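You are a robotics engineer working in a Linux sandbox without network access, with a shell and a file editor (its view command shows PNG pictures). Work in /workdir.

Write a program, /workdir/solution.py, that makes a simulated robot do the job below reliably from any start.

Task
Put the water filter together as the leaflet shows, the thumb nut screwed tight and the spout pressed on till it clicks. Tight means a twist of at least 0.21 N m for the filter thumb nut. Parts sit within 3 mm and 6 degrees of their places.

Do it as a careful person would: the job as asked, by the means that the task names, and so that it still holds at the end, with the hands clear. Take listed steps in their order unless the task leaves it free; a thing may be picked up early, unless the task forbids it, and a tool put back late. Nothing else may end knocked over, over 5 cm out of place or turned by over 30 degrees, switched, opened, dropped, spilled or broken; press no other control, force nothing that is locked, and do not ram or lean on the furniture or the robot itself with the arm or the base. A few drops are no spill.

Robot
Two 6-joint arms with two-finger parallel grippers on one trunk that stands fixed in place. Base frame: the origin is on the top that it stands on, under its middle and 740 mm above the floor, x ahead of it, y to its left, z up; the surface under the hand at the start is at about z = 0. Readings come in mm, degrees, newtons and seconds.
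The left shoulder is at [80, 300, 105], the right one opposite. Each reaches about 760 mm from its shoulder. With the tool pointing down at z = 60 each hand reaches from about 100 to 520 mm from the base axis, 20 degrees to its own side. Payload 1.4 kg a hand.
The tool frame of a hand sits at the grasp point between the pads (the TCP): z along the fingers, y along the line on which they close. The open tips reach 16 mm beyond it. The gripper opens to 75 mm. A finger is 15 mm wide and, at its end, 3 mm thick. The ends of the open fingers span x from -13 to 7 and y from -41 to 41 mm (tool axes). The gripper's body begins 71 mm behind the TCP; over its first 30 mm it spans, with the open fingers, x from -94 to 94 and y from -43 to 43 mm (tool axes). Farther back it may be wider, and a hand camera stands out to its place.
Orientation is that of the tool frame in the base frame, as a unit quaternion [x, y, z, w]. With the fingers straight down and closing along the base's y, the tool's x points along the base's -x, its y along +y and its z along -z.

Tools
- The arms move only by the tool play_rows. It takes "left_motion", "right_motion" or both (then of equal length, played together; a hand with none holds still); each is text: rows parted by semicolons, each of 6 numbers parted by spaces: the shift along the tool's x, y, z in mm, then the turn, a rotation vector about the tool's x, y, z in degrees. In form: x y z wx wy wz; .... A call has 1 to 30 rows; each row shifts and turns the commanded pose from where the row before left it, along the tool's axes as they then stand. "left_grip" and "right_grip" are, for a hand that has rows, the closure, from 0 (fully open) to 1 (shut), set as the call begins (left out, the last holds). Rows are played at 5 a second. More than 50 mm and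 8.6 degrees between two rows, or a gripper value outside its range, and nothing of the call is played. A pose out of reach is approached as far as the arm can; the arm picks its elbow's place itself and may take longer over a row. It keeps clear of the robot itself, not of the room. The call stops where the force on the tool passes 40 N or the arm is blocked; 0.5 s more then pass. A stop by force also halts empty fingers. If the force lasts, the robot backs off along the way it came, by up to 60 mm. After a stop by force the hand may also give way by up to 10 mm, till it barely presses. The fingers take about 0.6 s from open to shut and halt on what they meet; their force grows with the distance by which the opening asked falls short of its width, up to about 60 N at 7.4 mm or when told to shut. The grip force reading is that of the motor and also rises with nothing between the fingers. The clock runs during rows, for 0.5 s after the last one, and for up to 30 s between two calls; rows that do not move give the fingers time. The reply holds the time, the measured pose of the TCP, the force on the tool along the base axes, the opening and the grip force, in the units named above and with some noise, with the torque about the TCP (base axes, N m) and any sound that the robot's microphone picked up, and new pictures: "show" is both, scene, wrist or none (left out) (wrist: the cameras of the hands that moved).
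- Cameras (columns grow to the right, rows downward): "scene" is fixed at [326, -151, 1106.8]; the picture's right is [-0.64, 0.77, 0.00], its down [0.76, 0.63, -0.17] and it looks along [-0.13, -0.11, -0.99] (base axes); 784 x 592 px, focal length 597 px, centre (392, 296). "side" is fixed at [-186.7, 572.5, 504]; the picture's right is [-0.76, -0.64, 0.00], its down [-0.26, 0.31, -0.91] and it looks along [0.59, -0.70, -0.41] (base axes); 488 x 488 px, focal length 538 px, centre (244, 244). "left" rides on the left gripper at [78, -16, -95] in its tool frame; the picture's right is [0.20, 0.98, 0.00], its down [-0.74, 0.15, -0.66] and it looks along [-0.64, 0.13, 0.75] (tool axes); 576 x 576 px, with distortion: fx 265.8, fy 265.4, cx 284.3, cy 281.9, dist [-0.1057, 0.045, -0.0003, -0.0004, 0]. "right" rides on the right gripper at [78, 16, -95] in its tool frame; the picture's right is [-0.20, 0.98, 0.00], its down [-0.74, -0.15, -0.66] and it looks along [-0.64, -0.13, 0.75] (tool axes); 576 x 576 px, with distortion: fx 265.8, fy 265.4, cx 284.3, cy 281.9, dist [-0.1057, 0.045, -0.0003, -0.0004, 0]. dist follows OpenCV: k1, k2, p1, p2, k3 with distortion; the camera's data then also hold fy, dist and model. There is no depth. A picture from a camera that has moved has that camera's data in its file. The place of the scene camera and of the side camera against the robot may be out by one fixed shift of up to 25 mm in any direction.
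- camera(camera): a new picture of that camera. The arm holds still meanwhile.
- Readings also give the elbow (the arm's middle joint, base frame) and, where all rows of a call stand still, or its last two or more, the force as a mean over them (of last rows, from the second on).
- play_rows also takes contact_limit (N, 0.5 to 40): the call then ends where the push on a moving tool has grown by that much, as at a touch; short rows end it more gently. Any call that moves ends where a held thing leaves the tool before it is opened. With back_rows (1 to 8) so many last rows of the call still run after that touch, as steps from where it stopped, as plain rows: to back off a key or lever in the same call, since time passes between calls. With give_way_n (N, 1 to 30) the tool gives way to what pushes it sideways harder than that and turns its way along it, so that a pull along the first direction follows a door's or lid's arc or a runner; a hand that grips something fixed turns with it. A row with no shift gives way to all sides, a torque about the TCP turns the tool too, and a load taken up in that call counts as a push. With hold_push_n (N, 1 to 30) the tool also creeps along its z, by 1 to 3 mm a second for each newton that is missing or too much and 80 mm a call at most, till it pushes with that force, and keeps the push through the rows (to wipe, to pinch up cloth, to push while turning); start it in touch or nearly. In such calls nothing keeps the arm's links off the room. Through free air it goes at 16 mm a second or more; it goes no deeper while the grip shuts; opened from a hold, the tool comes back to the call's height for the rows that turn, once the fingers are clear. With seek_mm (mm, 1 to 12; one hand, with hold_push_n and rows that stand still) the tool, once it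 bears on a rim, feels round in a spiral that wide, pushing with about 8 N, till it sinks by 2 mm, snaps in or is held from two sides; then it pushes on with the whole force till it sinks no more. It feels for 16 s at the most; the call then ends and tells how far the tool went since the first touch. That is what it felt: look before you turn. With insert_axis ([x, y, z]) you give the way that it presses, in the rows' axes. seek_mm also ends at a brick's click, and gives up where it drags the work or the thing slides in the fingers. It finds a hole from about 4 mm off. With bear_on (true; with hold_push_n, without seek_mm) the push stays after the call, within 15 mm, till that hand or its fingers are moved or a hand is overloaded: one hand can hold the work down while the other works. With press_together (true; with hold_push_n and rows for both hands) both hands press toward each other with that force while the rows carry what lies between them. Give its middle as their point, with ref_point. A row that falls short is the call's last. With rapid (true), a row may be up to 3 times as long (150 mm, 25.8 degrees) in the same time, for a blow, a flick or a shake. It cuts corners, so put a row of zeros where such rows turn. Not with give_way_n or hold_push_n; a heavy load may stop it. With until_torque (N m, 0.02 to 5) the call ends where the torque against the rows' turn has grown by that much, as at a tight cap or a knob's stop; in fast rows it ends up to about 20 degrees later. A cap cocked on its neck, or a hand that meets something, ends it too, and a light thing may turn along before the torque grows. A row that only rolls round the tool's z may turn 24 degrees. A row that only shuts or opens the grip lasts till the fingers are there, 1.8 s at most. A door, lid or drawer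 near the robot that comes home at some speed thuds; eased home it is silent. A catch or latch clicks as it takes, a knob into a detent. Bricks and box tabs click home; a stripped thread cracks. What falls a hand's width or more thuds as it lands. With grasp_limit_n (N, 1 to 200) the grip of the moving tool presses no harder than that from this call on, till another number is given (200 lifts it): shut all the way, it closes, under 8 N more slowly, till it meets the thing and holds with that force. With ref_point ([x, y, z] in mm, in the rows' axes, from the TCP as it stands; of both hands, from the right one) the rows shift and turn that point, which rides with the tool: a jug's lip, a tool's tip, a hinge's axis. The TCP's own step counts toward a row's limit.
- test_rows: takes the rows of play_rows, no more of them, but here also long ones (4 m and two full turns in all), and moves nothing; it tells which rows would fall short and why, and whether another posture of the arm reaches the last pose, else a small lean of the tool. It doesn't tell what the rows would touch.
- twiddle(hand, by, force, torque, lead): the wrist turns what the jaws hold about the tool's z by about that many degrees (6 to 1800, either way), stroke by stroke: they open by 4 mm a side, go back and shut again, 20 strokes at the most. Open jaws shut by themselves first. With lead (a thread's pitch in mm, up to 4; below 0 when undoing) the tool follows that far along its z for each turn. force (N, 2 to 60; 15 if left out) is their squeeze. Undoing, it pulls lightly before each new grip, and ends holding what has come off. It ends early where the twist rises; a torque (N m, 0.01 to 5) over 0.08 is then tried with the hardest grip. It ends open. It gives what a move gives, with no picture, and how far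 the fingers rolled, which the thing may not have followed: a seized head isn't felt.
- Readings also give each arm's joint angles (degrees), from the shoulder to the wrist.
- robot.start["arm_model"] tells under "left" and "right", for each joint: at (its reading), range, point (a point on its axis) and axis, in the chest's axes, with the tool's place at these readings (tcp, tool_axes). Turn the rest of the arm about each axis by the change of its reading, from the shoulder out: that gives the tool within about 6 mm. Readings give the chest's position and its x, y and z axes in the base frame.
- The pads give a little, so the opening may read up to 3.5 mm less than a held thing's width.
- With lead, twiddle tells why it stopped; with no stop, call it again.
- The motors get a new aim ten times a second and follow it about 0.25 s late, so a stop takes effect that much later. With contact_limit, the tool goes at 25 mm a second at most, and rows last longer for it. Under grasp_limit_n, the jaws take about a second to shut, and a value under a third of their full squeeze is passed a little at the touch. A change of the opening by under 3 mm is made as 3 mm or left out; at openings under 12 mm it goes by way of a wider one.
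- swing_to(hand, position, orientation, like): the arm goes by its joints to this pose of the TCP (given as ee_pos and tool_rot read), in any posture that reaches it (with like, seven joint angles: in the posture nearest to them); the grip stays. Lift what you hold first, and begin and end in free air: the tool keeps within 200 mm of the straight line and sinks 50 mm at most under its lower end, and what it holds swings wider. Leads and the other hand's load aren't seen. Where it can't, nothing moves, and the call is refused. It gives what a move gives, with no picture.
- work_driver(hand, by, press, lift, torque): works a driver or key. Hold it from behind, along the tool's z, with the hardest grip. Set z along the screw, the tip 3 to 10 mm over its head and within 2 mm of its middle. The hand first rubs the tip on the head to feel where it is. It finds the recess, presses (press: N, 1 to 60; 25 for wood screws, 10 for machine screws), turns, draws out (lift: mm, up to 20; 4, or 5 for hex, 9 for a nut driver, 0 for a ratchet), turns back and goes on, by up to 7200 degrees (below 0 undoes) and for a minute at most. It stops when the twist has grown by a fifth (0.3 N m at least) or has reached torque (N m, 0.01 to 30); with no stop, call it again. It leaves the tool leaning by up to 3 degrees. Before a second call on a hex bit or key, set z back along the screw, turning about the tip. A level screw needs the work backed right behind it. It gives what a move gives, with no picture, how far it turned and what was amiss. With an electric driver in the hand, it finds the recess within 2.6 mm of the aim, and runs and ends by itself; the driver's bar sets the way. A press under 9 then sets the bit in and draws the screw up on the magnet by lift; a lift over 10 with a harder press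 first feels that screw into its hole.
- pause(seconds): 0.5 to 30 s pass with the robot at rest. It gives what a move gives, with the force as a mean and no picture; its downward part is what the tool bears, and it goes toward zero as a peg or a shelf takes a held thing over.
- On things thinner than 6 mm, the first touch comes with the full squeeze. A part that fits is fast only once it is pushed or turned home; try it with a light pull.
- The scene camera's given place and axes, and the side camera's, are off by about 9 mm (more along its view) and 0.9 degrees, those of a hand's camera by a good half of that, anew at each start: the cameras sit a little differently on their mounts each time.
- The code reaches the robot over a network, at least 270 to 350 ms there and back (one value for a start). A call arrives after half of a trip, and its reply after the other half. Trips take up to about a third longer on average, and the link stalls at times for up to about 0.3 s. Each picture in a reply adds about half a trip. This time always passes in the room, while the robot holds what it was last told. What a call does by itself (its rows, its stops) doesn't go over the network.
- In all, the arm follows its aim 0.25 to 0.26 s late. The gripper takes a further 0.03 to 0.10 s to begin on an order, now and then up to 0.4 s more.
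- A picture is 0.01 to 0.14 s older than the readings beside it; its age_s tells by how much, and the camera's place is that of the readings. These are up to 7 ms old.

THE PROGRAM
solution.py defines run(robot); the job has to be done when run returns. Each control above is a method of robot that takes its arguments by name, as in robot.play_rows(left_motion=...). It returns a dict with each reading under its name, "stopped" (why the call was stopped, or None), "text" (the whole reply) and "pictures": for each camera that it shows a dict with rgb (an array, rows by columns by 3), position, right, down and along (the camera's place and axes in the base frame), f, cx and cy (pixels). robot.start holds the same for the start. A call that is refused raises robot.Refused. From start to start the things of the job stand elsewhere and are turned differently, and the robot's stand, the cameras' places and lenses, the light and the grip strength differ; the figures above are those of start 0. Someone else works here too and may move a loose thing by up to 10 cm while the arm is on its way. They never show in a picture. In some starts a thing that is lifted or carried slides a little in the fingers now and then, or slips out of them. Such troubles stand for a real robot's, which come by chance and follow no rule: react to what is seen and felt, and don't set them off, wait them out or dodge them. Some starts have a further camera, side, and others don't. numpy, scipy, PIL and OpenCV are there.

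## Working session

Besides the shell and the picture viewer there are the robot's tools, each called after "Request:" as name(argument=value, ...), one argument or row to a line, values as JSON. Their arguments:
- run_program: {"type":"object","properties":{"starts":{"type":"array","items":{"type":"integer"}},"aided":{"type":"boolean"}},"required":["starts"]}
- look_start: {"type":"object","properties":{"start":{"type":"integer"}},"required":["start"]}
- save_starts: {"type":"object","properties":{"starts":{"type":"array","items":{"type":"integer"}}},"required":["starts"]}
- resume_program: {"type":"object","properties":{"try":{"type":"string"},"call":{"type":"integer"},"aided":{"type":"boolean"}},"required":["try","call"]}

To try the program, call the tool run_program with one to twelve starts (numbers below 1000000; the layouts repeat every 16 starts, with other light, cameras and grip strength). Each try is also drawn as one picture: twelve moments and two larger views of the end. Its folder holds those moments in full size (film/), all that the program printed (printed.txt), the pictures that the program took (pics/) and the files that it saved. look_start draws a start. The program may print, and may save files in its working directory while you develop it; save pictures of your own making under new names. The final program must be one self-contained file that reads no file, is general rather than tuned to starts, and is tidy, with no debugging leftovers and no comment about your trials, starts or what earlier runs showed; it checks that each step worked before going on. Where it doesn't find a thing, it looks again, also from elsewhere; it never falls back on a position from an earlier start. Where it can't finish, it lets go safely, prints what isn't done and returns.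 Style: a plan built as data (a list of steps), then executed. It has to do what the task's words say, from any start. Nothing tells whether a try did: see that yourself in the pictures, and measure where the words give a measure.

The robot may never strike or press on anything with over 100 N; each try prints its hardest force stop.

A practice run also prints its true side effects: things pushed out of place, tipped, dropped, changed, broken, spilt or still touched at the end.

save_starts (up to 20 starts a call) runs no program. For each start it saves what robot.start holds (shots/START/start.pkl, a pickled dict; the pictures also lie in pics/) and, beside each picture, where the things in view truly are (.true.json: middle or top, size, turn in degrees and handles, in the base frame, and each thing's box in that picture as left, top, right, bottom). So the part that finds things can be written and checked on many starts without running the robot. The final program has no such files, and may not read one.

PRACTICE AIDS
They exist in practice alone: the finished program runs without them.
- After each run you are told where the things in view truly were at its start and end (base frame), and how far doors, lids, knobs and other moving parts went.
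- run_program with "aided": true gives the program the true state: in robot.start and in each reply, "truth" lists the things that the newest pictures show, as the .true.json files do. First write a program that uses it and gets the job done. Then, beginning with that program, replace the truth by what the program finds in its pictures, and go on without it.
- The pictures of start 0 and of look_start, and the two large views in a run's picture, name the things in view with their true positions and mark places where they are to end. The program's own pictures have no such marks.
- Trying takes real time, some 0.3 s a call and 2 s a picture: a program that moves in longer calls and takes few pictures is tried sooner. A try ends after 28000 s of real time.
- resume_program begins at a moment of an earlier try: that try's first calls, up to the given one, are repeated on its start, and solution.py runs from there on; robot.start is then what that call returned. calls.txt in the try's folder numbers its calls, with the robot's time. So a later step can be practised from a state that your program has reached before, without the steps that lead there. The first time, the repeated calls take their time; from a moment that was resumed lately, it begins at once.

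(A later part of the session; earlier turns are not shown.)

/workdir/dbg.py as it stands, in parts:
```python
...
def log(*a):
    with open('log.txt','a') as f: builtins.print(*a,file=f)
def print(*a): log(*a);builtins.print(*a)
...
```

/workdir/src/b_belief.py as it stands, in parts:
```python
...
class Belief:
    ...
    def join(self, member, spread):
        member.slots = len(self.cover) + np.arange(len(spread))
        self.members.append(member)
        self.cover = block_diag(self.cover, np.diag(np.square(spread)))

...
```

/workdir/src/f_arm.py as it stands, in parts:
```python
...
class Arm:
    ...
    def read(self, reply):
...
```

```bash
cd /workdir && cat src/g_cell.py
```

```text
# ---------------------------------------------------------------- the work place

TABLE = np.array([[80.0, -800.0], [540.0, 750.0]])
ON_RIBS = ("ring", "disc")
ON_TABLE = ("tray", "base")
PARKING = {"left": 26.0, "right": -70.0}


def thing_balls(thing):
    """A held thing as small balls along its edges, in its holder's axes."""
    middles = thing.shape.pieces[::3, :3]
    return np.c_[thing.local(middles), np.abs(thing.shape.pieces[::3, 6])]


def room_to(thing, points):
    """How far each point is from a thing."""
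    local = thing.pose.inverse()(points)
    if thing.kind == "tray":
        out = np.max(np.abs(local[:, :2]) - [111.0, 131.0], 1)
        rim = np.hypot(np.maximum(np.abs(out) - 4.0, 0.0), np.maximum(local[:, 2] - 19.0, 0.0))
        return np.where(out < 0.0, np.minimum(rim, local[:, 2] - TRAY_FLOOR), rim)
    if thing.kind == "ribs":
        return np.linalg.norm(np.maximum(np.abs(np.abs(local) - [9.0, 0.0, 0.0]) - [1.5, 28.0, RIBS], 0.0), axis=1)
    x, inner, outer, low, high = np.array(thing.shape.tubes + thing.shape.hull).T[:, :, None]
    out, up = np.hypot(local[:, 0] - x, local[:, 1]) - outer, np.maximum(local[:, 2] - high, low - local[:, 2])
    return np.min(np.hypot(np.maximum(out, 0.0), np.maximum(up, 0.0)) + np.minimum(np.maximum(out, up), 0.0), 0)


def self_room(q, balls):
    """How far the hand's balls are from the arm's own foot and upper arm."""
    elbow, _, tool = Kinematics.chain(q)
    points, room = tool(balls[:, :3]), np.inf
    for start, end, radius in ((-105.0 * EZ, np.zeros(3), 58.0), (20.0 * heading(q[0]), elbow, 50.0)):
        share = np.clip((points - start) @ (end - start) / np.sum((end - start) ** 2), 0.0, 1.0)
        room = min(room, np.min(np.linalg.norm(points - start - np.outer(share, end - start), axis=1) - balls[:, 3]) - radius)
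    return room


class Cell:
    """The robot and the things around it: looking, and getting about without touching."""

    WANTED = (("tray", "tray", "base"),
              ("ring", "disc", "disc", "disc", "carbon cartridge", "resin cartridge", "mineral cartridge", "lid", "nut"),
              ("sleeve",), ("spout",))

    def __init__(self, robot):
        self.robot, self.belief = robot, Belief()
        self.arms = [Arm(robot, self.belief, name) for name in ("left", "right")]
        self.arms[0].other, self.arms[1].other = self.arms[::-1]
        self.scene = Frame(self.belief, told_pose(robot.start["pictures"]["scene"]), [18.0, 18.0, 20.0, 0.8, 0.8, 0.8])
        self.resting = {arm.name: arm.balls(self.roost(arm, PARKING[arm.name])) for arm in self.arms}
        self.things = []
        self.unseen = [Thing(self.belief, kind, Pose(), np.zeros(6)) for kind in sum(self.WANTED, ())]

    def all(self, kind):
        return [thing for thing in self.things if thing.kind == kind]

    # -- looking

    def picture(self, arm):
        """A new view from a hand's camera, with the hand itself left out."""
        arm.send([arm.command], show="wrist")
        view = View(arm.reply["pictures"].pop(arm.name), arm.camera)
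        if arm.gap > OPEN - 1.0 and arm.finger_looks < 4:
            absorb(self.belief, view, [arm.fingers], [])
            arm.finger_looks += arm.fingers.found
        for block in hand_blocks(arm.gap):
            view.block(arm.camera.local.inverse()(block))
        view.in_front = arm.held if arm.gap > 28.0 else None
        return view

    def look(self, arm):
        """Bring all that a hand's camera shows up to date."""
        view = self.picture(arm)
        self.belief.loosen(arm.slots[:6], np.full(6, 0.02))
        loose = [thing for thing in self.things if not thing.parent]
        for thing in loose:
            thing.loosen(lying(0.15, 0.05 * thing.shape.turned, 0.6 if thing.kind == "spout" else 0.03))
        absorb(self.belief, view, [thing for thing in self.things if thing.kind != "ribs"], self.things)
        for thing in loose:
            riders = [other for other in self.things if other.parent is thing and other.shown > 0.25]
            thing.found |= 2 * sum(other.found for other in riders) > len(riders)
            if thing.found:
                self.confirm(thing)
            elif thing.shown > 0.6 or sum(other.shown for other in riders) > 1.2:
                thing.doubt()
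        self.gather(view)
        return view

    def overview(self):
        """Search the scene camera's picture, with the arms left out."""
        view = View(self.robot.camera(camera="scene")["pictures"]["scene"], self.scene)
        cube = np.mgrid[-1:2:2, -1:2:2, -1:2:2].reshape(3, -1).T
        for arm in self.arms:
            joints = arm.foot.pose(arm.linkage()[0][[0, 2, 3]])
            for a, b in zip(joints, [*joints[1:], arm.pose.origin]):
                view.block(self.scene.pose.inverse()(np.vstack([a + 35.0 * cube, b + 35.0 * cube])))
        self.gather(view)
        return view

    def confirm(self, thing):
        """Note that a close look has shown a thing; a ring or disc is first seen on its two ribs."""
        if thing.kind in ON_RIBS and not thing.confirmed and thing.pose.origin[2] > RIBS - 2.0:
            tray = min(self.all("tray"), key=lambda tray: np.linalg.norm(tray.pose.origin - thing.pose.origin))
            place = Pose(None, at_height(tray.pose.inverse()(thing.pose.origin), 0.0))
            self.things.append(Thing(self.belief, "ribs", place, np.zeros(6), tray))
        thing.confirmed, thing.doubted = True, False

    # -- searching

    def on_tray(self, points, margin=0.0):
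        return np.any([np.all(np.abs(tray.pose.inverse()(points)[..., :2]) < np.array([108.0, 128.0]) - margin, -1)
                       for tray in self.all("tray")] or [np.zeros(points.shape[:-1], bool)], 0)

    def places(self, thing, points):
        """The places over these points of the table at which a thing could stand."""
        laid_out = not thing.confirmed and thing.kind not in ON_TABLE
        free = self.on_tray(points, 8.0) if laid_out else np.ones(len(points), bool)
        z = np.where(self.on_tray(points) & (thing.kind not in ON_TABLE), RIBS if laid_out and thing.kind in ON_RIBS else TRAY_FLOOR, 0.0)
        for other in self.things:
            apart = np.linalg.norm((points - other.pose.origin)[:, :2], axis=1)
            if other.kind == "ribs" and thing.kind not in ON_TABLE:
                z[apart < 12.0] = RIBS
            elif other is not thing and not other.parent and not other.doubted and (other.kind == "tray") == (thing.kind == "tray"):
                free &= apart > 0.85 * (other.shape.radius + thing.shape.radius)
        return (points * [1.0, 1.0, 0.0] + np.outer(z, EZ))[free]

    def traces(self, thing, view):
        """Good sightings of a thing; the clear sleeve and the shiny spout take several close views."""
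        views, least = [view], 0.36 if thing.kind == "tray" else 0.42
        if thing.kind in FAINT:
            if view.camera is self.scene:
                return []
            views = thing.clues = (thing.clues + [view])[-3:]
            least = {"sleeve": (0.52, 0.42, 0.4), "spout": (1.0, 0.42, 0.37)}[thing.kind][len(views) - 1]
        known = [other for other in self.things if other.standing() and not other.doubted and thing.kind not in ON_TABLE]
        low, high = thing.pose.origin + np.array([[-thing.stray], [thing.stray]]) if thing.confirmed else TABLE
        shape = SHAPES["plate"] if thing.kind == "base" and any(other.parent is thing for other in self.things) else thing.shape
        views, rest = [unexplained(each, known) for each in views], partial(self.places, thing)
        upright = sightings(views, shape, UPRIGHT, low, high, rest)
        found, thing.hints = [(score, pose) for score, pose in upright if score > least], thing.hints + upright[:1]
        if thing.confirmed and view.camera is not self.scene and len(thing.clues) != 1:
            found += [(score - 0.08, pose) for posture in shape.postures
                      for score, pose in sightings(views[-1:], shape, posture, low, high, rest) if score > 0.44]
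        return found

    def gather(self, view):
        """Search a view for what has not been seen yet or is no longer where it was; the clearest first."""
        for kinds in self.WANTED:
            sought = [thing for thing in self.unseen + [thing for thing in self.things if thing.doubted] if thing.kind in kinds]
            offers = [(score, thing, pose) for thing in sought for score, pose in self.traces(thing, view)]
            for score, thing, pose in sorted(offers, key=lambda offer: -offer[0] - 0.05 * offer[1].doubted):
                if thing in sought and len(self.places(thing, pose.origin[None])):
                    sought.remove(thing)
                    self.adopt(view, thing, pose)
                    note("spotted", thing.kind, "%.2f" % score, thing.pose.origin, "%.0f" % bearing(thing.pose.axes[:, 0]))

    def adopt(self, view, thing, pose):
        """Take a thing to be where a search has shown it. A lying nut's ends look alike: it points as it last did."""
        if thing.kind == "nut" and pose.axes[:, 2] @ thing.pointing < 0.0:
            pose = pose * Pose(turn(EX, 180.0), 21.5 * EZ)
        thing.fallen = pose.toppled() or thing.fallen and thing.kind in ON_RIBS
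        thing.put(pose, lying(60.0, 20.0 * thing.shape.turned))
        if thing.fallen:
            thing.loosen([0.0, 0.0, 3.0, 5.0, 5.0, 5.0], thing.middle())
        if thing in self.unseen:
            self.unseen.remove(thing)
            self.things.append(thing)
        self.belief.cover, _ = refine(self.belief, view, [thing], self.things, self.belief.cover,
                                      np.zeros(len(self.belief.cover)), (1.3, 1.0, 0.8))
        pixel = np.linalg.norm(view.eye.origin - pose.origin) / view.focal[0]
        thing.loosen(pixel * (lying(3.5, 0.8) if thing.kind == "tray" else lying(0.4, 0.3 * thing.shape.turned)))
        thing.doubted, thing.clues = False, []

    def lookouts(self, thing):
        """Take one view after another in which a thing may show: where it was or seemed to be, then all round."""
        holder = next((arm for arm in self.arms if arm.held), None)

        def tour(centres, swings):
            for centre in centres:
                for swing in swings:
                    yield self.inspect(at_height(centre, 20.0), swing, holder)
                yield self.overview()

        def from_afar():
            for arm, out in product([holder] if holder else self.arms[::-1], (-40.0, -10.0, 20.0)):
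                self.perch(arm, out * arm.side)
                yield self.overview()
                yield self.look(arm)

        if thing.confirmed:
            yield from tour([thing.pose.origin], (0.0, 60.0, -60.0))
            yield from tour([thing.pose.origin + 0.8 * thing.stray * heading(a) for a in range(0, 360, 60)], (0.0,))
        elif thing.kind in ON_TABLE:
            yield from from_afar()
        yield from tour([pose.origin for _, pose in sorted(thing.hints, key=lambda hint: -hint[0])[:1]], (45.0, -45.0, 0.0))
        yield from tour([tray.pose([x, y, 0.0]) for tray in self.all("tray") for x in (-50.0, 50.0) for y in (-60.0, 60.0)], (40.0, -40.0))
        yield from from_afar()

    def hunt(self, thing):
        """Look from here and there till a thing is found."""
        views = self.lookouts(thing)
        while thing in self.unseen or thing.doubted:
            if next(views, "none left") == "none left":
                raise Trouble("the %s is nowhere to be seen" % thing.kind)

    # -- getting about

    def clearance(self, arm, pose, gap=None, skip=()):
        """The least distance of the hand, and of what it holds, from the table, the things and the other arm.

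        Far behind the tips the hand's place is less sure, so its first millimetres from a part count for little.
        """
        balls = hand_balls(arm.gap if gap is None else gap, arm.side)
        if arm.held and arm.held not in skip:
            balls = np.vstack([balls, thing_balls(arm.held)])
        points, berth = pose(balls[:, :3]), np.clip(0.1 * (TIPS[2] - balls[:, 2]), 0.0, 7.0)
        room = np.minimum(points[:, 2], np.linalg.norm(points[:, :2], axis=1) - 55.0)
        for thing in self.things:
            if thing.standing() and thing not in skip:
                apart = room_to(thing, points)
                room = np.minimum(room, apart - np.clip(0.92 * (apart - balls[:, 3]), 0.0, berth) * (thing.kind not in ON_TABLE))
        others = self.resting[arm.other.name]
        room = np.minimum(room, np.min(np.linalg.norm(points[:, None] - others[:, :3], axis=2) - others[:, 3], 1) - 45.0)
        return np.min(room - balls[:, 3])

    def ease(self, arm, pose):
        """Degrees to the nearest joint stop at a pose, or less where the hand nears its own arm."""
        q = arm.aim(pose)
        return min(Kinematics.margin(q), self_room(q, hand_balls(OPEN, arm.side)[::2]) / 2.0)

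    def raised(self, arm, pose, z):
        """The pose lifted to a height, leaning outward as far as the wrist needs there."""
        across = heading(bearing(pose.origin - arm.stand) - 90.0)
        poses = [Pose(turn(across, lean) @ pose.axes, at_height(pose.origin, max(z, pose.origin[2]))) for lean in range(0, 60, 2)]
        return max(poses, key=lambda each: min(Kinematics.margin(arm.aim(each)), 3.5))

    def route(self, arm, goal):
        """Joint angles that take the hand to a pose, no higher over the things than is needed."""
        start, routes, balls = arm.pose, [], hand_balls(OPEN, arm.side)[::2]
        enough = min(22.0, self.clearance(arm, start) - 1.5, self.clearance(arm, goal) - 1.5)
        for z in [0.0] + list(np.arange(max(min(start.origin[2], goal.origin[2]), 60.0) + 20.0, 330.0, 25.0)):
            first, last = (self.raised(arm, pose, z) if z > pose.origin[2] else pose for pose in (start, goal))
            a, b = arm.aim(first), arm.aim(last)
            if z > 0.0 and min(Kinematics.margin(a), Kinematics.margin(b)) < -3.0:
                continue
            count = int(max(np.abs(b - a).max() / 5.5, np.linalg.norm(last.origin - first.origin) / 32.0)) + 2
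            middle = [a + (b - a) * share for share in np.sin(np.linspace(0, np.pi / 2, count + 3)[1:]) ** 2]
            path = ((arm.line(start, first, 25.0)[:-2] if first is not start else []) + middle
                    + (arm.line(last, goal, 25.0) if last is not goal else []))
            room = min(min(self.clearance(arm, arm.reached(q)), self_room(q, balls) + 15.0) for q in path)
            routes.append((room, path))
            if room > enough:
                break
        return max(routes, key=lambda route: route[0])[1]

    def travel(self, arm, goal, **options):
        """Take the hand to a pose in free air, with the other arm out of the way."""
        if self.ease(arm, goal) < -3.0:
            raise Mishap("the %s arm does not reach far enough" % arm.name)
        self.park(arm.other)
        arm.follow(self.route(arm, goal), **options)

    def rise(self, arm, z=225.0):
        """Straight up out of whatever stands around the hand."""
        start = arm.pose
        if start.origin[2] < z - 5.0:
            count = int((z - start.origin[2]) / 16.0) + 2
            arm.follow([arm.aim(self.raised(arm, start, each)) for each in np.linspace(start.origin[2], z, count)[1:]])

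    def roost(self, arm, out):
        return Pose(attitude(out, 28.0), at_height(arm.stand + 200.0 * heading(out), 250.0))

    def perch(self, arm, out):
        self.travel(arm, self.roost(arm, out))

    def park(self, arm):
        if not arm.parked:
            arm.follow(self.route(arm, self.roost(arm, PARKING[arm.name])))
            arm.parked = True

    def vantage(self, arm, point, swing):
        """A pose from which the hand's camera looks down at a point, about `swing` off the way out from its arm."""
        choices, outward = [], bearing(point - arm.stand)
        for lean, roll, aside in product(np.arange(6.0, 52.0, 8.0), np.arange(-110.0, 111.0, 20.0), np.arange(-80.0, 81.0, 20.0)):
            axes = attitude(outward + aside, lean) @ turn(EZ, roll)
            eye = Pose(axes) * arm.camera.local
            for tilt, height in product((28.0, 18.0), (230.0, 185.0)):
                ray = eye.axes @ turn(EX, tilt) @ EZ
                pose = Pose(axes, point - eye.origin - ray * (point[2] - height - eye.origin[2]) / ray[2])
                twisted = abs(wrap(bearing(pose.origin - arm.stand) - outward - aside))
                choices.append((6.0 * ray[2] - tilt / 15.0 - height / 60.0 + abs(wrap(bearing(ray) - outward - swing)) / 20.0 + twisted / 40.0, pose))
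        return next((pose for _, pose in sorted(choices, key=lambda choice: choice[0])
                     if self.ease(arm, pose) > 4.0 and self.clearance(arm, pose) > 20.0), None)

    def inspect(self, point, swing=0.0, arm=None):
        """Look down at a point, with a hand that is busy or else with the one that suits best."""
        for arm in [arm] if arm else sorted(self.arms, key=lambda arm: abs(np.linalg.norm(point - arm.stand) - 400.0)):
            pose = self.vantage(arm, point, swing)
            if pose:
                self.travel(arm, pose)
                return self.look(arm)
        return None
```

```bash
cd /workdir && cat src/a_geom.py; cat dbg.py; cat xf.py; cat mk.sh
```

```text
from contextlib import suppress
from copy import copy
from functools import partial
from itertools import product

import cv2
import numpy as np
from scipy.linalg import block_diag
from scipy.spatial.transform import Rotation

# ---------------------------------------------------------------- geometry

EX, EY, EZ = np.eye(3)
TOOL_DOWN = np.diag([-1.0, 1.0, -1.0])


def turn(axis, degrees):
    return cv2.Rodrigues(np.asarray(axis, float) * np.radians(degrees))[0]


def rotvec(matrix):
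    return Rotation.from_matrix(matrix).as_rotvec(degrees=True)


def unit(vector):
    return np.asarray(vector, float) / np.linalg.norm(vector)


def wrap(degrees):
    return (degrees + 180.0) % 360.0 - 180.0


def bearing(vector):
    return np.degrees(np.arctan2(vector[1], vector[0]))


def heading(degrees):
    return np.array([np.cos(np.radians(degrees)), np.sin(np.radians(degrees)), 0.0])


def righted(axes):
    """The same axes, turned the shortest way till their z points up."""
    across = np.cross(axes[:, 2], EZ)
    return turn(unit(across + 1e-9), np.degrees(np.arctan2(np.linalg.norm(across), axes[2, 2]))) @ axes


def at_height(point, z):
    return np.array([point[0], point[1], z], float)


def attitude(yaw, pitch):
    """Tool axes with level jaws and the fingers leaning from straight down toward `yaw`."""
    return turn(EZ, yaw) @ turn(EY, -pitch) @ TOOL_DOWN


class Pose:
    """A rigid placement: axes (columns) and origin."""

    def __init__(self, axes=None, origin=(0.0, 0.0, 0.0)):
        self.axes = np.eye(3) if axes is None else np.asarray(axes, float)
        self.origin = np.asarray(origin, float)

    def __mul__(self, other):
        return Pose(self.axes @ other.axes, self.axes @ other.origin + self.origin)

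    def __call__(self, points):
        return np.asarray(points, float) @ self.axes.T + self.origin

    def inverse(self):
        return Pose(self.axes.T, -self.axes.T @ self.origin)

    def nudged(self, step):
        """Shifted by step[:3] (mm) and turned about the origin by step[3:] (degrees), outer axes."""
        return Pose(turn(step[3:], 1.0) @ self.axes, self.origin + step[:3])

    def toppled(self):
        return self.axes[2, 2] < 0.5

    def minus(self, other):
        return np.r_[self.origin - other.origin, rotvec(self.axes @ other.axes.T)]


UPRIGHT = Pose()


class Kinematics:
    """Joints: waist, shoulder, elbow, wrist pitch, wrist swing, roll; measured from the arm's foot."""

    UPPER, FORE, FORE_RISE, WRIST = 264.0, 252.25, 13.76, 73.8
    TCP = np.array([44.0, 0.0, 166.5])
    LOW = np.array([-140.0, -88.0, 2.0, -88.0, -88.0, -118.0])
    HIGH = np.array([140.0, 118.0, 160.0, 88.0, 88.0, 118.0])

    @classmethod
    def chain(cls, q):
        """Elbow and wrist positions, and the pose of the tool."""
        waist = turn(EZ, q[0])
        a, b = np.radians([q[1], q[1] + q[2] - cls.FORE_RISE])
        elbow = np.array([20.0 + cls.UPPER * np.sin(a), 0.0, cls.UPPER * np.cos(a)])
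        wrist = elbow + cls.FORE * np.array([np.sin(b), 0.0, np.cos(b)])
        pitched = turn(EY, q[1] + q[2] + q[3] - 180.0)
        axes = waist @ pitched @ turn(EX, q[4]) @ turn(EZ, q[5]) @ TOOL_DOWN
        return waist @ elbow, waist @ wrist, Pose(axes, waist @ (wrist - cls.WRIST * pitched[:, 2]) + axes @ cls.TCP)

    @classmethod
    def forward(cls, q):
        return cls.chain(q)[2]

    @classmethod
    def inverse(cls, pose):
        """Joint angles for a pose; beyond the length of the arm the elbow comes out straight."""
        centre = pose(-cls.TCP)
        waist = bearing(centre)
        m = turn(EZ, -waist) @ pose.axes @ TOOL_DOWN
        pitch, swing, roll = np.arctan2(m[0, 2], m[2, 2]), -np.arcsin(m[1, 2]), np.arctan2(m[1, 0], m[1, 1])
        out = np.hypot(centre[0], centre[1]) - 20.0 + cls.WRIST * np.sin(pitch)
        up = centre[2] + cls.WRIST * np.cos(pitch)
        bend = np.arccos(np.clip((out ** 2 + up ** 2 - cls.UPPER ** 2 - cls.FORE ** 2) / (2 * cls.UPPER * cls.FORE), -1, 1))
        shoulder = np.arctan2(out, up) - np.arctan2(cls.FORE * np.sin(bend), cls.UPPER + cls.FORE * np.cos(bend))
        elbow = bend + np.radians(cls.FORE_RISE)
        return np.r_[waist, np.degrees([shoulder, elbow, pitch + np.pi - shoulder - elbow, swing, roll])]

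    @classmethod
    def margin(cls, q):
        """Degrees left to the nearest joint stop or to a stretched elbow."""
        return min(np.min(q - cls.LOW), np.min(cls.HIGH - q), q[2] - 30.0)

    @classmethod
    def linkage(cls, q):
        """A point on each joint's axis, the axes, and the pose of the tool."""
        elbow, wrist, tool = cls.chain(q)
        centre = tool(-cls.TCP)
        level = heading(q[0] + 90.0)
        points = np.array([[0.0, 0.0, 0.0], 20.0 * heading(q[0]), elbow, wrist, centre, centre])
        return points, np.array([EZ, level, level, level, np.cross(level, unit(wrist - centre)), -tool.axes[:, 2]]), tool

    @classmethod
    def twists(cls, q):
        """The shift (at the foot) and turn that a degree of each joint gives the hand."""
        points, axes, _ = cls.linkage(q)
        return np.vstack([np.radians(np.cross(points, axes)).T, axes.T])

    @classmethod
    def loads(cls, q):
        """The levers (dm) by which like weights at the elbow, wrist and hand turn each joint."""
        points, axes, tool = cls.linkage(q)
        weights = [(points[2], 2), (points[3], 3), (tool([-40.0, 0.0, -110.0]), 6)]
        return sum((axes[:, 1] * (at[0] - points[:, 0]) - axes[:, 0] * (at[1] - points[:, 1])) * (np.arange(6) < borne)
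                   for at, borne in weights) / 100.0


# ---- development harness
import pickle, os, time
np.set_printoptions(suppress=True, linewidth=220, precision=1)
KIND={'filter base':'base','seal ring':'ring','strainer disc':'disc','filter sleeve':'sleeve','filter lid':'lid','filter thumb nut':'nut','filter spout':'spout','cartridge tray':'tray','housing tray':'tray'}
DBG=dict(n=0,truth=[],calls=0)
import builtins
def log(*a):
    with open('log.txt','a') as f: builtins.print(*a,file=f)
def print(*a): log(*a);builtins.print(*a)
def truth_pose(t):
    R=turn(EZ,t['yaw']);o=at_height(t['centre'],t['foot_top_z'][0])
    if t['name']=='filter base': o=o-R@[19.8,0,0]
    if t['name']=='filter spout': o=o-R@[17.7,0,0]
    return Pose(R,o)
def truth_of(thing):
    c=[t for t in DBG['truth'] if KIND.get(t['name'],t['name'])==thing.kind and 'foot_top_z' in t]
    return min(c,key=lambda t:np.linalg.norm(truth_pose(t).origin-thing.pose.origin)) if c else None
class Spy:
    def __init__(self,robot): DBG['truth']=robot.start.get('truth') or []; pickle.dump(dict(robot.start),open('start.pkl','wb')); self.r=robot; self.start=robot.start; self.Refused=robot.Refused
    def __getattr__(self,k):
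        if k.startswith('__') or k=='r': raise AttributeError(k)
        f=getattr(self.r,k)
        def g(**kw):
            rep=f(**kw);DBG['calls']+=1
            if rep.get('truth'):
                new=rep['truth'];names=[t['name'] for t in new]
                DBG['truth']=new+[t for t in DBG['truth'] if t['name'] not in names or ('disc' in t['name'] and names.count(t['name'])<3 and min(np.linalg.norm(np.subtract(t['centre'],u['centre'])) for u in new if 'disc' in u['name'])>3 )]
            odd=[str(v)[:150] for kk,v in rep.items() if k!='test_rows' and v and ('reach' in kk or 'sound' in kk or 'heard' in kk or kk=='stopped')]
            if odd: (log if 'torque grew' in odd[0] or odd==['snap'] else print)('  !',DBG['calls'],k,odd)
            DBG['last']=rep
            return rep
        return g
    def __getstate__(self): return {'x':1}
    def __setstate__(self,s): pass
def snap(cell,view,tag):
    im=(255*(view.rgb/255)**0.75).astype(np.uint8);im=cv2.resize(im,None,fx=2,fy=2,interpolation=cv2.INTER_CUBIC)
    for l in outlines(view,cell.things,cell.things):
        o,w=view.nearest_edges(l.pixels,l.along,l.normals,1,l.thing.shape.gains)
        for p,g in zip(l.pixels,(w>.3)&(np.abs(o)<1)): cv2.circle(im,(int((p[0]+.25)*16),int((p[1]+.25)*16)),8,(0,255,0) if g else (255,0,255),-1,cv2.LINE_AA,3)
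    if view.camera is not cell.scene: im=im[::-1,::-1]
    cv2.imwrite('o%03d_%s.jpg'%(DBG['n'],tag),im[...,::-1],[1,88]);DBG['n']+=1
_look=Cell.look
def look(self,arm,*a,**k):
    b=arm.pose;v=_look(self,arm,*a,**k)
    log('   look',DBG['n'],'c%d'%DBG['calls'],arm.name[0],'jump',arm.pose.minus(b),' '.join('%s%.0f'%(t.kind[:2] if t.found else t.kind[:2].upper(),t.match*10) for t in self.things if t.shown>.25))
    pickle.dump((dict(rgb=v.rgb,f=v.focal[0],fy=v.focal[1],cx=v.centre[0]+.5,cy=v.centre[1]+.5,dist=v.radial),v.eye.axes,v.eye.origin,v.open>.5,[(t.kind,t.pose.axes,t.pose.origin,t.found) for t in self.things],DBG['truth']),open('v%03d.pkl'%DBG['n'],'wb'))
    snap(self,v,arm.name[0]);return v
Cell.look=look
def report(cell,rel=None):
    out=[]
    for t in cell.things:
        tt=truth_of(t)
        if tt: out.append('%s%s'%(t.kind[:3],t.pose.origin-truth_pose(tt).origin))
    log('   est-true',' '.join(out))
def _module():
    import sys,types
    m=types.ModuleType('sol');m.__dict__.update({k:v for k,v in globals().items() if not k.startswith('__')});sys.modules['sol']=m
    for k,v in list(globals().items()):
        if isinstance(v,type) and v.__module__=='<run_path>': v.__module__='sol'
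def save(obj,name):
    _module()
    pickle.dump((obj,dict(DBG,last=None)),open(name+'.pkl','wb'));log('saved',name,'at call',DBG['calls'])
def load(path,robot):
    _module()
    obj,d=pickle.load(open('/workdir/runs/'+path+'.pkl','rb'));DBG.update(d)
    cell=getattr(obj,'cell',obj)
    for t in cell.things: t.shape=SHAPES[t.kind]
    for t in cell.things+[a.fingers for a in cell.arms]: t.__dict__.setdefault('fallen',False);t.__dict__.setdefault('hints',[]);t.__dict__.setdefault('pointing',np.zeros(3))
    for o in [cell]+cell.arms: o.robot=robot
    return obj
def note(*a): log('  ',*a)
def note_offset(job,arm,tag=''):
    t=arm.held;b=job.base;cell=job.cell
    J=t.jacobian()[:3]-levered(b.jacobian(),t.pose.origin-b.pose.origin)[:3]
    R=turn(EZ,arm.q[0]).T
    log('   to',tag,'c%d'%DBG['calls'],np.round(R@(t.pose.origin-b.pose.origin),1),'sd',np.sqrt(np.diag(R@J@cell.belief.cover@J.T@R.T)),'tilt',R[:2,:2]@np.degrees(t.pose.axes[:2,2]),'F',R@arm.force)
_send=Arm.send
def send(self,commands,*a,**k):
    ok=_send(self,commands,*a,**k)
    with open('joints.pkl','ab') as f: pickle.dump((self.name,DBG['calls'],ok,np.array(commands[-1]),self.q.copy(),self.force,self.torque),f)
    return ok
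Arm.send=send


LOAD,FROM,UPTO=None,0,16
def run(robot):
    robot=Spy(robot)
    job=load(LOAD,robot) if LOAD else Job(Cell(robot))
    t0=time.process_time()
    for k in range(FROM,UPTO):
        log('== step',k,PLAN[k][0],'call',DBG['calls'],'t %.0f'%(DBG.get('last') or {}).get('time',0),'cpu %.0f'%(time.process_time()-t0))
        try:
            carry_out(job,*PLAN[k])
        except (Trouble,robot.Refused) as e:
            print('STOPPED',k,repr(e)); save(job,'fail')
            with suppress(Trouble,robot.Refused): job.leave_off()
            return
        if k==0: report(job.cell)
        save(job,'p%d'%k)
    print('DONE t %.0f'%DBG['last']['time'])
#!/bin/bash
cd /workdir && cat src/*.py dbg.py $1 > solution.py && python3 -c "import ast;ast.parse(open('solution.py').read())"
```

```bash
cd /workdir && for r in 033_start111 033_start47; do echo "== $r"; grep -n "sweep" runs/$r/log.txt; awk '/screw the thumb/{f=1} f{print; n++} n>45{exit}' runs/$r/log.txt | cut -c1-190; done
```

```text
== 033_start111
213:   sweep left 23.0 60.0 -60.0
== step 12 screw the thumb nut tight call 318 t 858 cpu 54
   look 96 c320 l jump [-0.3  0.1 -0.1  0.   0.1 -0. ] ba8 tr10 mi8 re8 li9 ri7 DI6 DI7 di8 ca6 nu9 sl6 sp8
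   nut True [ -0.6  -0.1 153. ] miss 1.4 base [338.8  67.7] 15.0
   wind 52 T 0.10 F [ 1.3 -2.7 11.5] gap 30.9 off [ -0.5   0.  163.1]
   wind 28 T 0.14 F [ 2.4 -3.1 10.4] gap 30.9 off [ -0.8  -0.2 162.7]
   wind 4 T 0.10 F [ 2.  -3.2 11.6] gap 30.9 off [ -0.8  -0.5 162.5]
   wind -20 T 0.10 F [-5.   1.9  8.1] gap 30.9 off [ -1.1  -0.6 162.7]
   wind -44 T 0.10 F [-4.9  1.7  6.6] gap 30.9 off [ -1.3  -0.7 162.7]
   wind -64 T 0.06 F [-5.2  2.9  6. ] gap 30.9 off [ -1.7  -0.8 162.8]
   wind -63 T -0.08 F [ 5.9 -3.6  2.4] gap 30.9 off [ -1.7  -0.7 163.7]
   look 97 c332 l jump [ 0.   0.1  0.2  0.  -0.  -0. ] ba8 tr10 mi8 re8 li9 ri6 DI5 DI7 di9 ca6 nu9 sl6 sp8
   nut True [ -0.6  -0.1 152.6] miss 2.4 base [338.8  67.8] 15.1
   wind 52 T 0.10 F [ 1.1 -3.7 11.6] gap 29.9 off [ -0.6   0.  162.6]
   wind 28 T 0.11 F [ 0.8 -2.2 11.4] gap 29.9 off [ -1.   -0.1 162.1]
   wind 4 T 0.12 F [ 0.9 -2.6 11.8] gap 29.9 off [ -1.   -0.5 162.2]
   wind -20 T 0.10 F [-4.1  3.   7.3] gap 29.9 off [ -1.3  -0.8 162.1]
   wind -44 T 0.10 F [-4.8  2.6  7.6] gap 29.9 off [ -1.5  -0.8 161.9]
   wind -64 T 0.20 F [-4.9  2.6  6.2] gap 29.9 off [ -1.4  -0.7 162. ]
   wind -63 T 0.04 F [ 4.  -4.2  0.6] gap 29.9 off [ -1.3  -0.6 163.4]
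  ! 342 play_rows ["row 1 (row 1: the arm can't take that pose from this posture; short by 0.0 mm and 5.0 degrees)"]
   look 98 c344 l jump [-0.   0.1 -0.   0.   0.  -0. ] ba8 tr10 mi10 re8 li9 ri6 DI6 di8 CA5 nu8 sl7 sp8
   nut True [ -0.6   0.  152.5] miss 17.3 base [338.8  67.7] 15.0
screw the thumb nut tight: the nut is not between the fingers
  ! 346 play_rows ['row 2 (row 2: joint 4 at its end (1 is at the shoulder); short by 10.0 mm and 1.0 degrees)']
screw the thumb nut tight: the left arm was stopped (row 2 (row 2: joint 4 at its end (1 is at the shoulder); short by 10.0 mm and 1.0 degrees))
   look 99 c350 l jump [ 0.2 -0.1 -0.1  0.  -0.  -0. ] ba9 tr9 re8 li9 RI4 di6 CA6 nu8 sl5 sp8
   look 100 c352 l jump [ 0.2 -0.1  0.1 -0.  -0.1 -0. ] ba8 tr10 mi8 re8 li9 ri6 di7 di9 ca6 nu8 sl7 sp8
   at [-0.3  0.8 -0.5  0.2 -0.3  0.1]
   look 101 c355 l jump [-0.4 -0.2 -0.4 -0.   0.1 -0. ] ba8 tr10 mi9 re8 li9 ri6 DI6 DI7 di10 ca6 nu8 sl7 sp8
   nut True [ -0.5   0.3 152.1] miss 1.5 base [339.7  68.3] 15.3
   wind 52 T 0.26 F [ 1.2 -4.6 11.6] gap 30.9 off [ -0.4  -0.1 162.1]
   wind 40 T 0.29 F [-0.5 -2.8 11.1] gap 30.7 off [ -0.1  -0.5 162. ]
   wind 28 T 0.31 F [ 0.9 -3.9 11. ] gap 30.9 off [ -0.   -1.  161.6]
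   wind 16 T 0.37 F [ 0.7 -3.1 12. ] gap 30.9 off [ -0.4  -1.2 161.5]
   wind 4 T 0.26 F [ 0.4 -3.5 11.2] gap 30.2 off [ -1.2  -1.  161.1]
   wind 5 T 0.00 F [-5.3  2.  -1.1] gap 29.9 off [ -0.3  -1.1 162.4]
   look 102 c366 l jump [ 0.3  0.5 -0.1  0.1 -0.   0. ] ba8 tr9 mi9 re9 LI4 ri6 di7 di9 ca7 nu8 sl6 sp9
   nut True [ -0.6   0.2 151.8] miss 3.4 base [339.2  68.2] 14.8
   wind 52 T 0.42 F [-1.4 -2.7 15.1] gap 30.7 off [ -1.1   0.4 161.5]
   wind 53 T 0.14 F [-6.   2.9 -4.5] gap 30.7 off [ -0.   -0.5 163.4]
saved p12 at call 372
== step 13 set the spout on its nipple call 372 t 973 cpu 59
   look 103 c374 l jump [ 0.3 -0.1  0.3 -0.  -0.1 -0. ] tr10 sp8
   look 104 c378 l jump [ 0.6  0.4  0.4  0.1 -0.1  0. ] ba8 tr7 mi9 re9 ri6 di7 di10 ca6 sl8 sp8
   choose spout [-60.3   5.9 -60.3   5.4 -60.3   4.7 -60.3   3.8 -17.7 -17.  -21.7 -17.  -26.4 -17.  -31.7 -17. ]
   look 105 c380 l jump [-0.2  0.5 -0.5  0.1  0.1 -0. ] ba8 tr10 sp9
== 033_start47
240:   sweep left 23.0 64.0 -60.0
== step 12 screw the thumb nut tight call 341 t 894 cpu 69
   look 102 c343 l jump [ 0.2  0.  -0.   0.  -0.  -0. ] ba7 tr8 li8 re9 RI5 di9 di8 ca6 nu7 sl6 DI6 mi7 sp7
   nut True [  0.5  -0.1 153.2] miss 3.0 base [337.9  67.9] 16.1
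   wind 52 T 0.11 F [ 0.5 -2.9 11.2] gap 30.3 off [  0.1   0.4 165.4]
   wind 28 T 0.11 F [ 0.1 -3.  10.9] gap 30.3 off [ -0.    0.2 164.9]
   wind 4 T 0.13 F [ 1.1 -2.3 12.2] gap 30.3 off [ -0.1   0.4 164.9]
   wind -20 T 0.09 F [-3.8  1.3  7.8] gap 30.3 off [ -0.3  -0.1 165. ]
   wind -44 T 0.06 F [-6.4  2.6  6.4] gap 30.3 off [ -0.4  -0.2 164.8]
   wind -64 T 0.00 F [-5.3  0.8  7.1] gap 30.3 off [ -0.6  -0.3 164.6]
   wind -63 T -0.06 F [ 3.8 -2.3  2.1] gap 30.3 off [ -0.    0.2 165.8]
   look 103 c355 l jump [-0.1 -0.3  0.1  0.  -0.1 -0. ] ba7 tr8 li8 re9 ri6 di8 di8 CA5 nu7 sl6 DI5 mi7 sp7
   nut True [  0.5  -0.1 152.6] miss 4.9 base [337.8  68.1] 15.9
   wind 52 T 0.13 F [ 0.  -2.4 10.3] gap 30.6 off [ -0.1   0.2 163.8]
   wind 28 T 0.16 F [ 0.7 -2.4 11.9] gap 30.6 off [  0.2   0.3 163.5]
   wind 4 T 0.07 F [ 1.8 -1.4 10.4] gap 30.6 off [ -0.2   0.2 163.3]
   wind -20 T 0.11 F [-4.7  1.3  7.3] gap 30.6 off [ -0.2  -0.  163.1]
   wind -44 T 0.08 F [-4.1  1.8  7.4] gap 30.6 off [ -0.3  -0.3 163. ]
   wind -64 T 0.06 F [-5.7  2.1  5.4] gap 30.6 off [ -0.5  -0.3 163.1]
   wind -63 T -0.06 F [ 4.9 -2.8  0.6] gap 30.6 off [ -0.7  -0.2 164.2]
   look 104 c367 l jump [ 0.1  0.1  0.   0.  -0.1 -0. ] ba7 tr8 li7 re8 RI5 di8 di8 ca6 nu7 sl6 DI6 mi7 sp7
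   nut True [  0.4  -0.1 152.1] miss 4.4 base [337.9  68.2] 15.9
   wind 52 T 0.12 F [ 1.1 -3.6  8.9] gap 30.9 off [  0.6   0.3 161.6]
   wind 28 T 0.20 F [ 0.9 -4.2  9.7] gap 30.9 off [  0.2   0.1 161.8]
   wind 4 T 0.23 F [ 2.2 -2.9 11. ] gap 30.9 off [  0.   -0.5 161.1]
  ! 373 play_rows ['stopped in row 4 (left hand): the force on the tool passed its limit at 40 N (the readings are from after the stop); the commanded pose is now the mea']
screw the thumb nut tight: the left arm was stopped (stopped in row 4 (left hand): the force on the tool passed its limit at 40 N (the readings are from after the stop); the commanded pose i
   look 105 c378 l jump [-0.3 -0.1 -0.3  0.   0.1 -0. ] ba7 tr7 li9 re7 RI4 di8 di7 ca6 nu8 sl8 DI2 mi7 sp7
   look 106 c380 l jump [ 0.  -0.5  0.2 -0.1 -0.  -0.1] ba7 tr8 li9 re8 ri6 di7 di7 ca6 nu7 sl5 DI5 mi6 sp7
   at [ 0.  -1.   1.4  0.  -0.3 -0.1]
   look 107 c384 l jump [-0.1  0.  -0.3  0.   0.1 -0. ] ba6 tr7 li8 re8 ri6 di7 di9 ca6 nu7 sl6 DI5 mi7 sp7
   nut True [  0.3   0.  151.9] miss 1.7 base [338.5  68.5] 15.7
   wind 52 T 0.27 F [-0.1 -1.9 11.1] gap 29.9 off [ -0.7  -0.2 162.8]
   wind 40 T 0.30 F [-1.  -0.9 10.4] gap 29.9 off [ -1.1  -0.6 162.7]
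   wind 28 T 0.38 F [-0.5 -2.4 11. ] gap 29.9 off [ -0.9  -0.5 162.5]
   wind 16 T 0.47 F [ 1.  -4.8 12.4] gap 29.9 off [ -1.2  -0.6 162.6]
   wind 17 T 0.16 F [-5.3  2.5  0.9] gap 29.9 off [ -0.6  -0.8 163.2]
saved p12 at call 393
== step 13 set the spout on its nipple call 393 t 1002 cpu 73
   look 108 c395 l jump [-0.5  0.6 -0.4  0.2  0.1  0. ] tr9 sp6
   look 109 c398 l jump [ 0.3  0.1  0.   0.1 -0.   0.1] ba7 tr9 li9 re10 RI1 di8 di8 CA5 SL4 DI3 mi7 sp7
   choose spout [-59.8   5.9 -60.3   5.4 -60.8   4.7 -61.3   3.8 -16.8 -16.9 -18.  -16.9 -21.9 -16.9 -26.4 -16.9]
   look 110 c400 l jump [ 0.  -0.2 -0.2  0.   0.  -0. ] ba8 tr9 CA4 sp8
   look 111 c402 l jump [ 0.3  0.4  0.2  0.  -0.1  0.1] ba8 tr10 sp7
   at [-0.8 -0.2  0.1 -0.5 -0.5  0.6]
   gap 7.1
   look 112 c406 l jump [ 0.3  0.1  0.2 -0.  -0.1  0.1] ba8 tr10 sp8
```

```bash
cd /workdir && cat t21.py; python3 t21.py 033_start47 366 377; sed -n '370,376p' runs/033_start47/calls.txt | cut -c1-400; echo; python3 t21.py 033_start111 336 348;  sed -n '340,347p' runs/033_start111/calls.txt | cut -c1-400
```

```text
import pickle,sys,numpy as np
np.set_printoptions(suppress=True,precision=1,linewidth=200)
run,lo,hi=sys.argv[1],int(sys.argv[2]),int(sys.argv[3])
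f=open('runs/%s/joints.pkl'%run,'rb')
while 1:
    try: n,c,ok,cmd,q,F,T=pickle.load(f)
    except EOFError: break
    if lo<=c<=hi: print(n[0],c,ok,cmd,q,cmd-q)
l 366 True [-42.8  18.5  71.5  84.1  19.5  67.5] [-42.   17.9  71.1  84.5  18.6  66.5] [-0.8  0.6  0.4 -0.4  0.8  1. ]
l 367 True [-42.8  18.5  71.5  84.1  19.5  67.5] [-42.   17.9  71.2  84.5  18.6  66.5] [-0.8  0.7  0.4 -0.4  0.8  1. ]
l 368 True [-42.2  19.4  71.5  84.4  16.9  68.7] [-42.   18.7  71.   84.7  18.2  67.7] [-0.2  0.7  0.5 -0.3 -1.3  1.1]
l 369 True [-42.2  19.4  71.5  84.4  16.9  68.7] [-41.9  18.7  71.   84.6  18.1  67.6] [-0.3  0.7  0.5 -0.3 -1.2  1.1]
l 370 True [-41.4  15.7  80.   77.1  14.5  52.7] [-41.6  15.2  76.3  77.7  16.1  53.8] [ 0.2  0.6  3.8 -0.7 -1.6 -1.1]
l 371 True [-39.8  11.9  85.6  69.4   7.2  27.5] [-40.1  11.2  81.7  69.7   8.6  28.9] [ 0.2  0.6  4.  -0.3 -1.4 -1.4]
l 372 True [-37.8  10.4  87.8  66.4  -2.2   3.2] [-38.    9.5  84.3  66.   -1.2   4.7] [ 0.3  0.9  3.5  0.4 -0.9 -1.6]
l 374 True [-37.4   9.4  84.3  66.1  -5.2  -5. ] [-37.3   9.4  84.2  66.2  -5.3  -4.5] [-0.1 -0.1  0.1 -0.1  0.1 -0.6]
l 375 True [-37.1  14.   66.1  80.7  -5.3  -5.4] [-37.2  13.2  67.1  80.1  -5.1  -3.8] [ 0.1  0.8 -1.   0.5 -0.2 -1.5]
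l 376 True [-37.1  14.   66.3  80.9  -5.3  -5.4] [-37.1  13.3  66.9  80.3  -5.2  -3.8] [ 0.1  0.6 -0.6  0.6 -0.2 -1.5]
l 377 True [-42.9   9.5  70.   84.   19.8  67.6] [-42.5  12.   68.3  84.2  19.4  68.2] [-0.4 -2.4  1.7 -0.2  0.4 -0.7]
370 955.3 s play_rows
371 957.5 s play_rows
372 959.7 s play_rows
373 961.2 s play_rows
374 963.2 s play_rows
375 965.4 s play_rows
376 966.8 s play_rows

l 336 True [-39.3  12.7  84.4  69.6   7.   27.1] [-40.   10.4  82.6  68.8   8.2  28.4] [ 0.6  2.2  1.8  0.8 -1.2 -1.4]
l 337 True [-37.3  11.1  86.6  66.6  -2.4   2.8] [-38.    8.9  84.6  65.6  -1.5   4.3] [ 0.7  2.2  2.   1.  -0.9 -1.6]
l 338 True [-35.2  14.8  82.7  70.6 -12.2 -21.5] [-36.   10.5  82.6  68.3 -11.5 -19.9] [ 0.7  4.3  0.1  2.3 -0.7 -1.6]
l 339 True [-33.5  18.3  77.9  77.3 -20.3 -46.6] [-34.2  14.   78.   75.3 -19.9 -44.6] [ 0.7  4.4 -0.1  2.  -0.4 -2. ]
l 340 True [-32.7  22.9  71.4  85.9 -24.6 -68.3] [-33.2  18.6  71.6  84.4 -24.5 -66. ] [ 0.6  4.3 -0.2  1.5 -0.1 -2.3]
l 341 True [-33.1  16.8  70.8  83.1 -22.9 -67.1] [-33.1  18.3  71.6  84.3 -24.7 -66.1] [ 0.  -1.4 -0.8 -1.2  1.8 -1. ]
l 342 False [-33.1  16.8  70.8  83.1 -22.9 -67.1] [-33.2  18.4  71.6  84.5 -24.9 -66.1] [ 0.1 -1.6 -0.8 -1.4  1.9 -1. ]
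l 343 True [-42.5  19.2  70.1  84.4  19.4  66.7] [-41.2  19.8  65.8  87.   18.4  65.2] [-1.3 -0.6  4.3 -2.7  0.9  1.5]
l 344 True [-42.5  19.2  70.1  84.4  19.4  66.7] [-41.2  19.8  65.8  87.   18.4  65.2] [-1.3 -0.6  4.3 -2.7  0.9  1.5]
l 345 True [-42.5  19.2  70.1  84.4  19.4  66.7] [-41.3  19.7  66.   86.9  18.6  65.3] [-1.2 -0.5  4.1 -2.5  0.7  1.5]
l 347 True [-40.4  17.4  61.6  86.7  18.6  64.9] [-40.4  17.4  61.5  86.8  18.6  64.8] [-0.  -0.1  0.1 -0.1 -0.1  0. ]
l 348 True [-40.4  17.4  61.6  86.7  18.6  64.9] [-40.4  17.4  61.5  86.8  18.6  64.8] [-0.  -0.1  0.1 -0.1 -0.1  0. ]
340 907.2 s play_rows
341 909.0 s play_rows
342 911.1 s play_rows
343 914.6 s play_rows
344 915.7 s play_rows
345 918.4 s play_rows
346 919.7 s play_rows
347 921.8 s play_rows
```

```bash
cd /workdir && grep -h "  ! " runs/0[23]*/log.txt | grep -v "torque grew\|'snap'" | sed 's/^ *! [0-9]* //' | sed 's/[0-9.]\+/N/g' | cut -c1-170 | sort | uniq -c | sort -rn | head -20; grep -l "can't take that pose" runs/*/log.txt; ls runs/033_start47 | grep -v "^[ov][0-9]" 
```

```text
      4 play_rows ["row N (row N: the arm can't take that pose from this posture; short by N mm and N degrees)"]
      3 play_rows ['stopped in row N (right hand): the held thing left the tool; the commanded pose is now the measured one']
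      1 play_rows ['stopped in row N (right hand): the held thing left the tool; the commanded pose is now the measured one', 'thud']
      1 play_rows ['stopped in row N (left hand): the held thing left the tool; the commanded pose is now the measured one']
      1 play_rows ['stopped in row N (left hand): the force on the tool passed its limit at N N (the readings are from after the stop); the commanded pose is now the mea']
      1 play_rows ['row N (row N: joint N at its end (N is at the shoulder); short by N mm and N degrees)']
runs/029_start14/log.txt
runs/029_start15/log.txt
runs/033_start111/log.txt
calls.txt
film
film.png
joints.pkl
log.txt
p0.pkl
p1.pkl
p10.pkl
p11.pkl
p12.pkl
p13.pkl
p14.pkl
p15.pkl
p2.pkl
p3.pkl
p4.pkl
p5.pkl
p6.pkl
p7.pkl
p8.pkl
p9.pkl
pics
printed.txt
solution.py
start.pkl
```

```bash
cd /workdir && for d in runs/031_* runs/033_*; do python3 - $d <<'EOF'
import sys,re
d=sys.argv[1]
try: L=open(d+'/log.txt').read()
except: sys.exit()
if '== step 12' not in L: print(d,'-'); sys.exit()
a=L.split('== step 11')[1].split('== step 12')[0]
b=L.split('== step 12')[1].split('== step 13')[0]
ta=[float(x) for x in re.findall(r'wind -?\d+ T (-?[\d.]+)',a)]
tb=[(x) for x in re.findall(r'wind -?\d+ T (-?[\d.]+)',b)]
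import numpy as np
print(d[5:],'idle %.2f'%np.median(ta) if ta else None,' '.join(tb[-10:-1]))
EOF
done
```

```text
031_start32 idle 0.11 0.21 0.31 0.37 0.43
031_start33 idle 0.10 0.10 -0.08 0.12 0.06 0.14 0.20 0.32 0.36 0.43
031_start35 idle 0.10 0.10 0.18 0.25 0.32 0.36 0.34 0.10 0.40 0.43
031_start36 idle 0.11 0.08 0.14 -0.06 0.19 0.29 0.29 0.21 0.39 0.43
031_start37 idle 0.09 0.28 0.29 0.38 0.42
runs/031_start38 -
031_start39 idle 0.08 0.09 0.10 0.05 0.18 -0.03 0.20 0.31 0.31 0.41
031_start40 idle 0.09 0.08 0.08 -0.12 0.12 0.10 0.23 0.31 0.33 0.44
031_start41 idle 0.08 0.09 0.08 0.12 0.19 0.25 0.17 0.28 0.38 0.41
runs/031_start42 -
031_start43 idle 0.09 0.09 0.06 -0.06 0.11 0.20 0.27 0.36 0.35 0.38
033_start106 idle 0.09 0.12 0.18 0.24 0.24 0.11 0.30 0.30 0.38 0.43
033_start111 idle 0.09 0.20 0.04 0.26 0.29 0.31 0.37 0.26 0.00 0.42
033_start119 idle 0.09 0.08 -0.07 0.09 0.11 0.20 0.29 0.35 0.39 0.40
033_start20 idle 0.08 0.06 0.09 0.13 0.20 0.30 0.35 0.36 0.10 0.41
033_start27 idle 0.08 0.09 0.05 0.16 0.27 0.06 0.26 0.32 0.36 0.40
033_start38 idle 0.08 0.10 0.07 0.10 0.19 0.28 0.12 0.27 0.37 0.42
033_start42 idle 0.10 0.19 0.26 0.30 0.06 0.29 0.33 0.36 0.41 0.55
033_start44 idle 0.08 0.09 0.10 0.07 0.22 0.24 0.03 0.34 0.36 0.43
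033_start45 idle 0.09 0.11 0.10 0.16 -0.13 0.18 0.28 0.35 0.37 0.46
033_start46 idle 0.09 0.09 0.12 0.21 0.28 0.29 0.37 0.40
033_start47 idle 0.09 0.06 -0.06 0.12 0.20 0.23 0.27 0.30 0.38 0.47
033_start50 idle 0.09 0.13 -0.04 0.11 0.13 0.14 0.22 0.30 0.31 0.42
```

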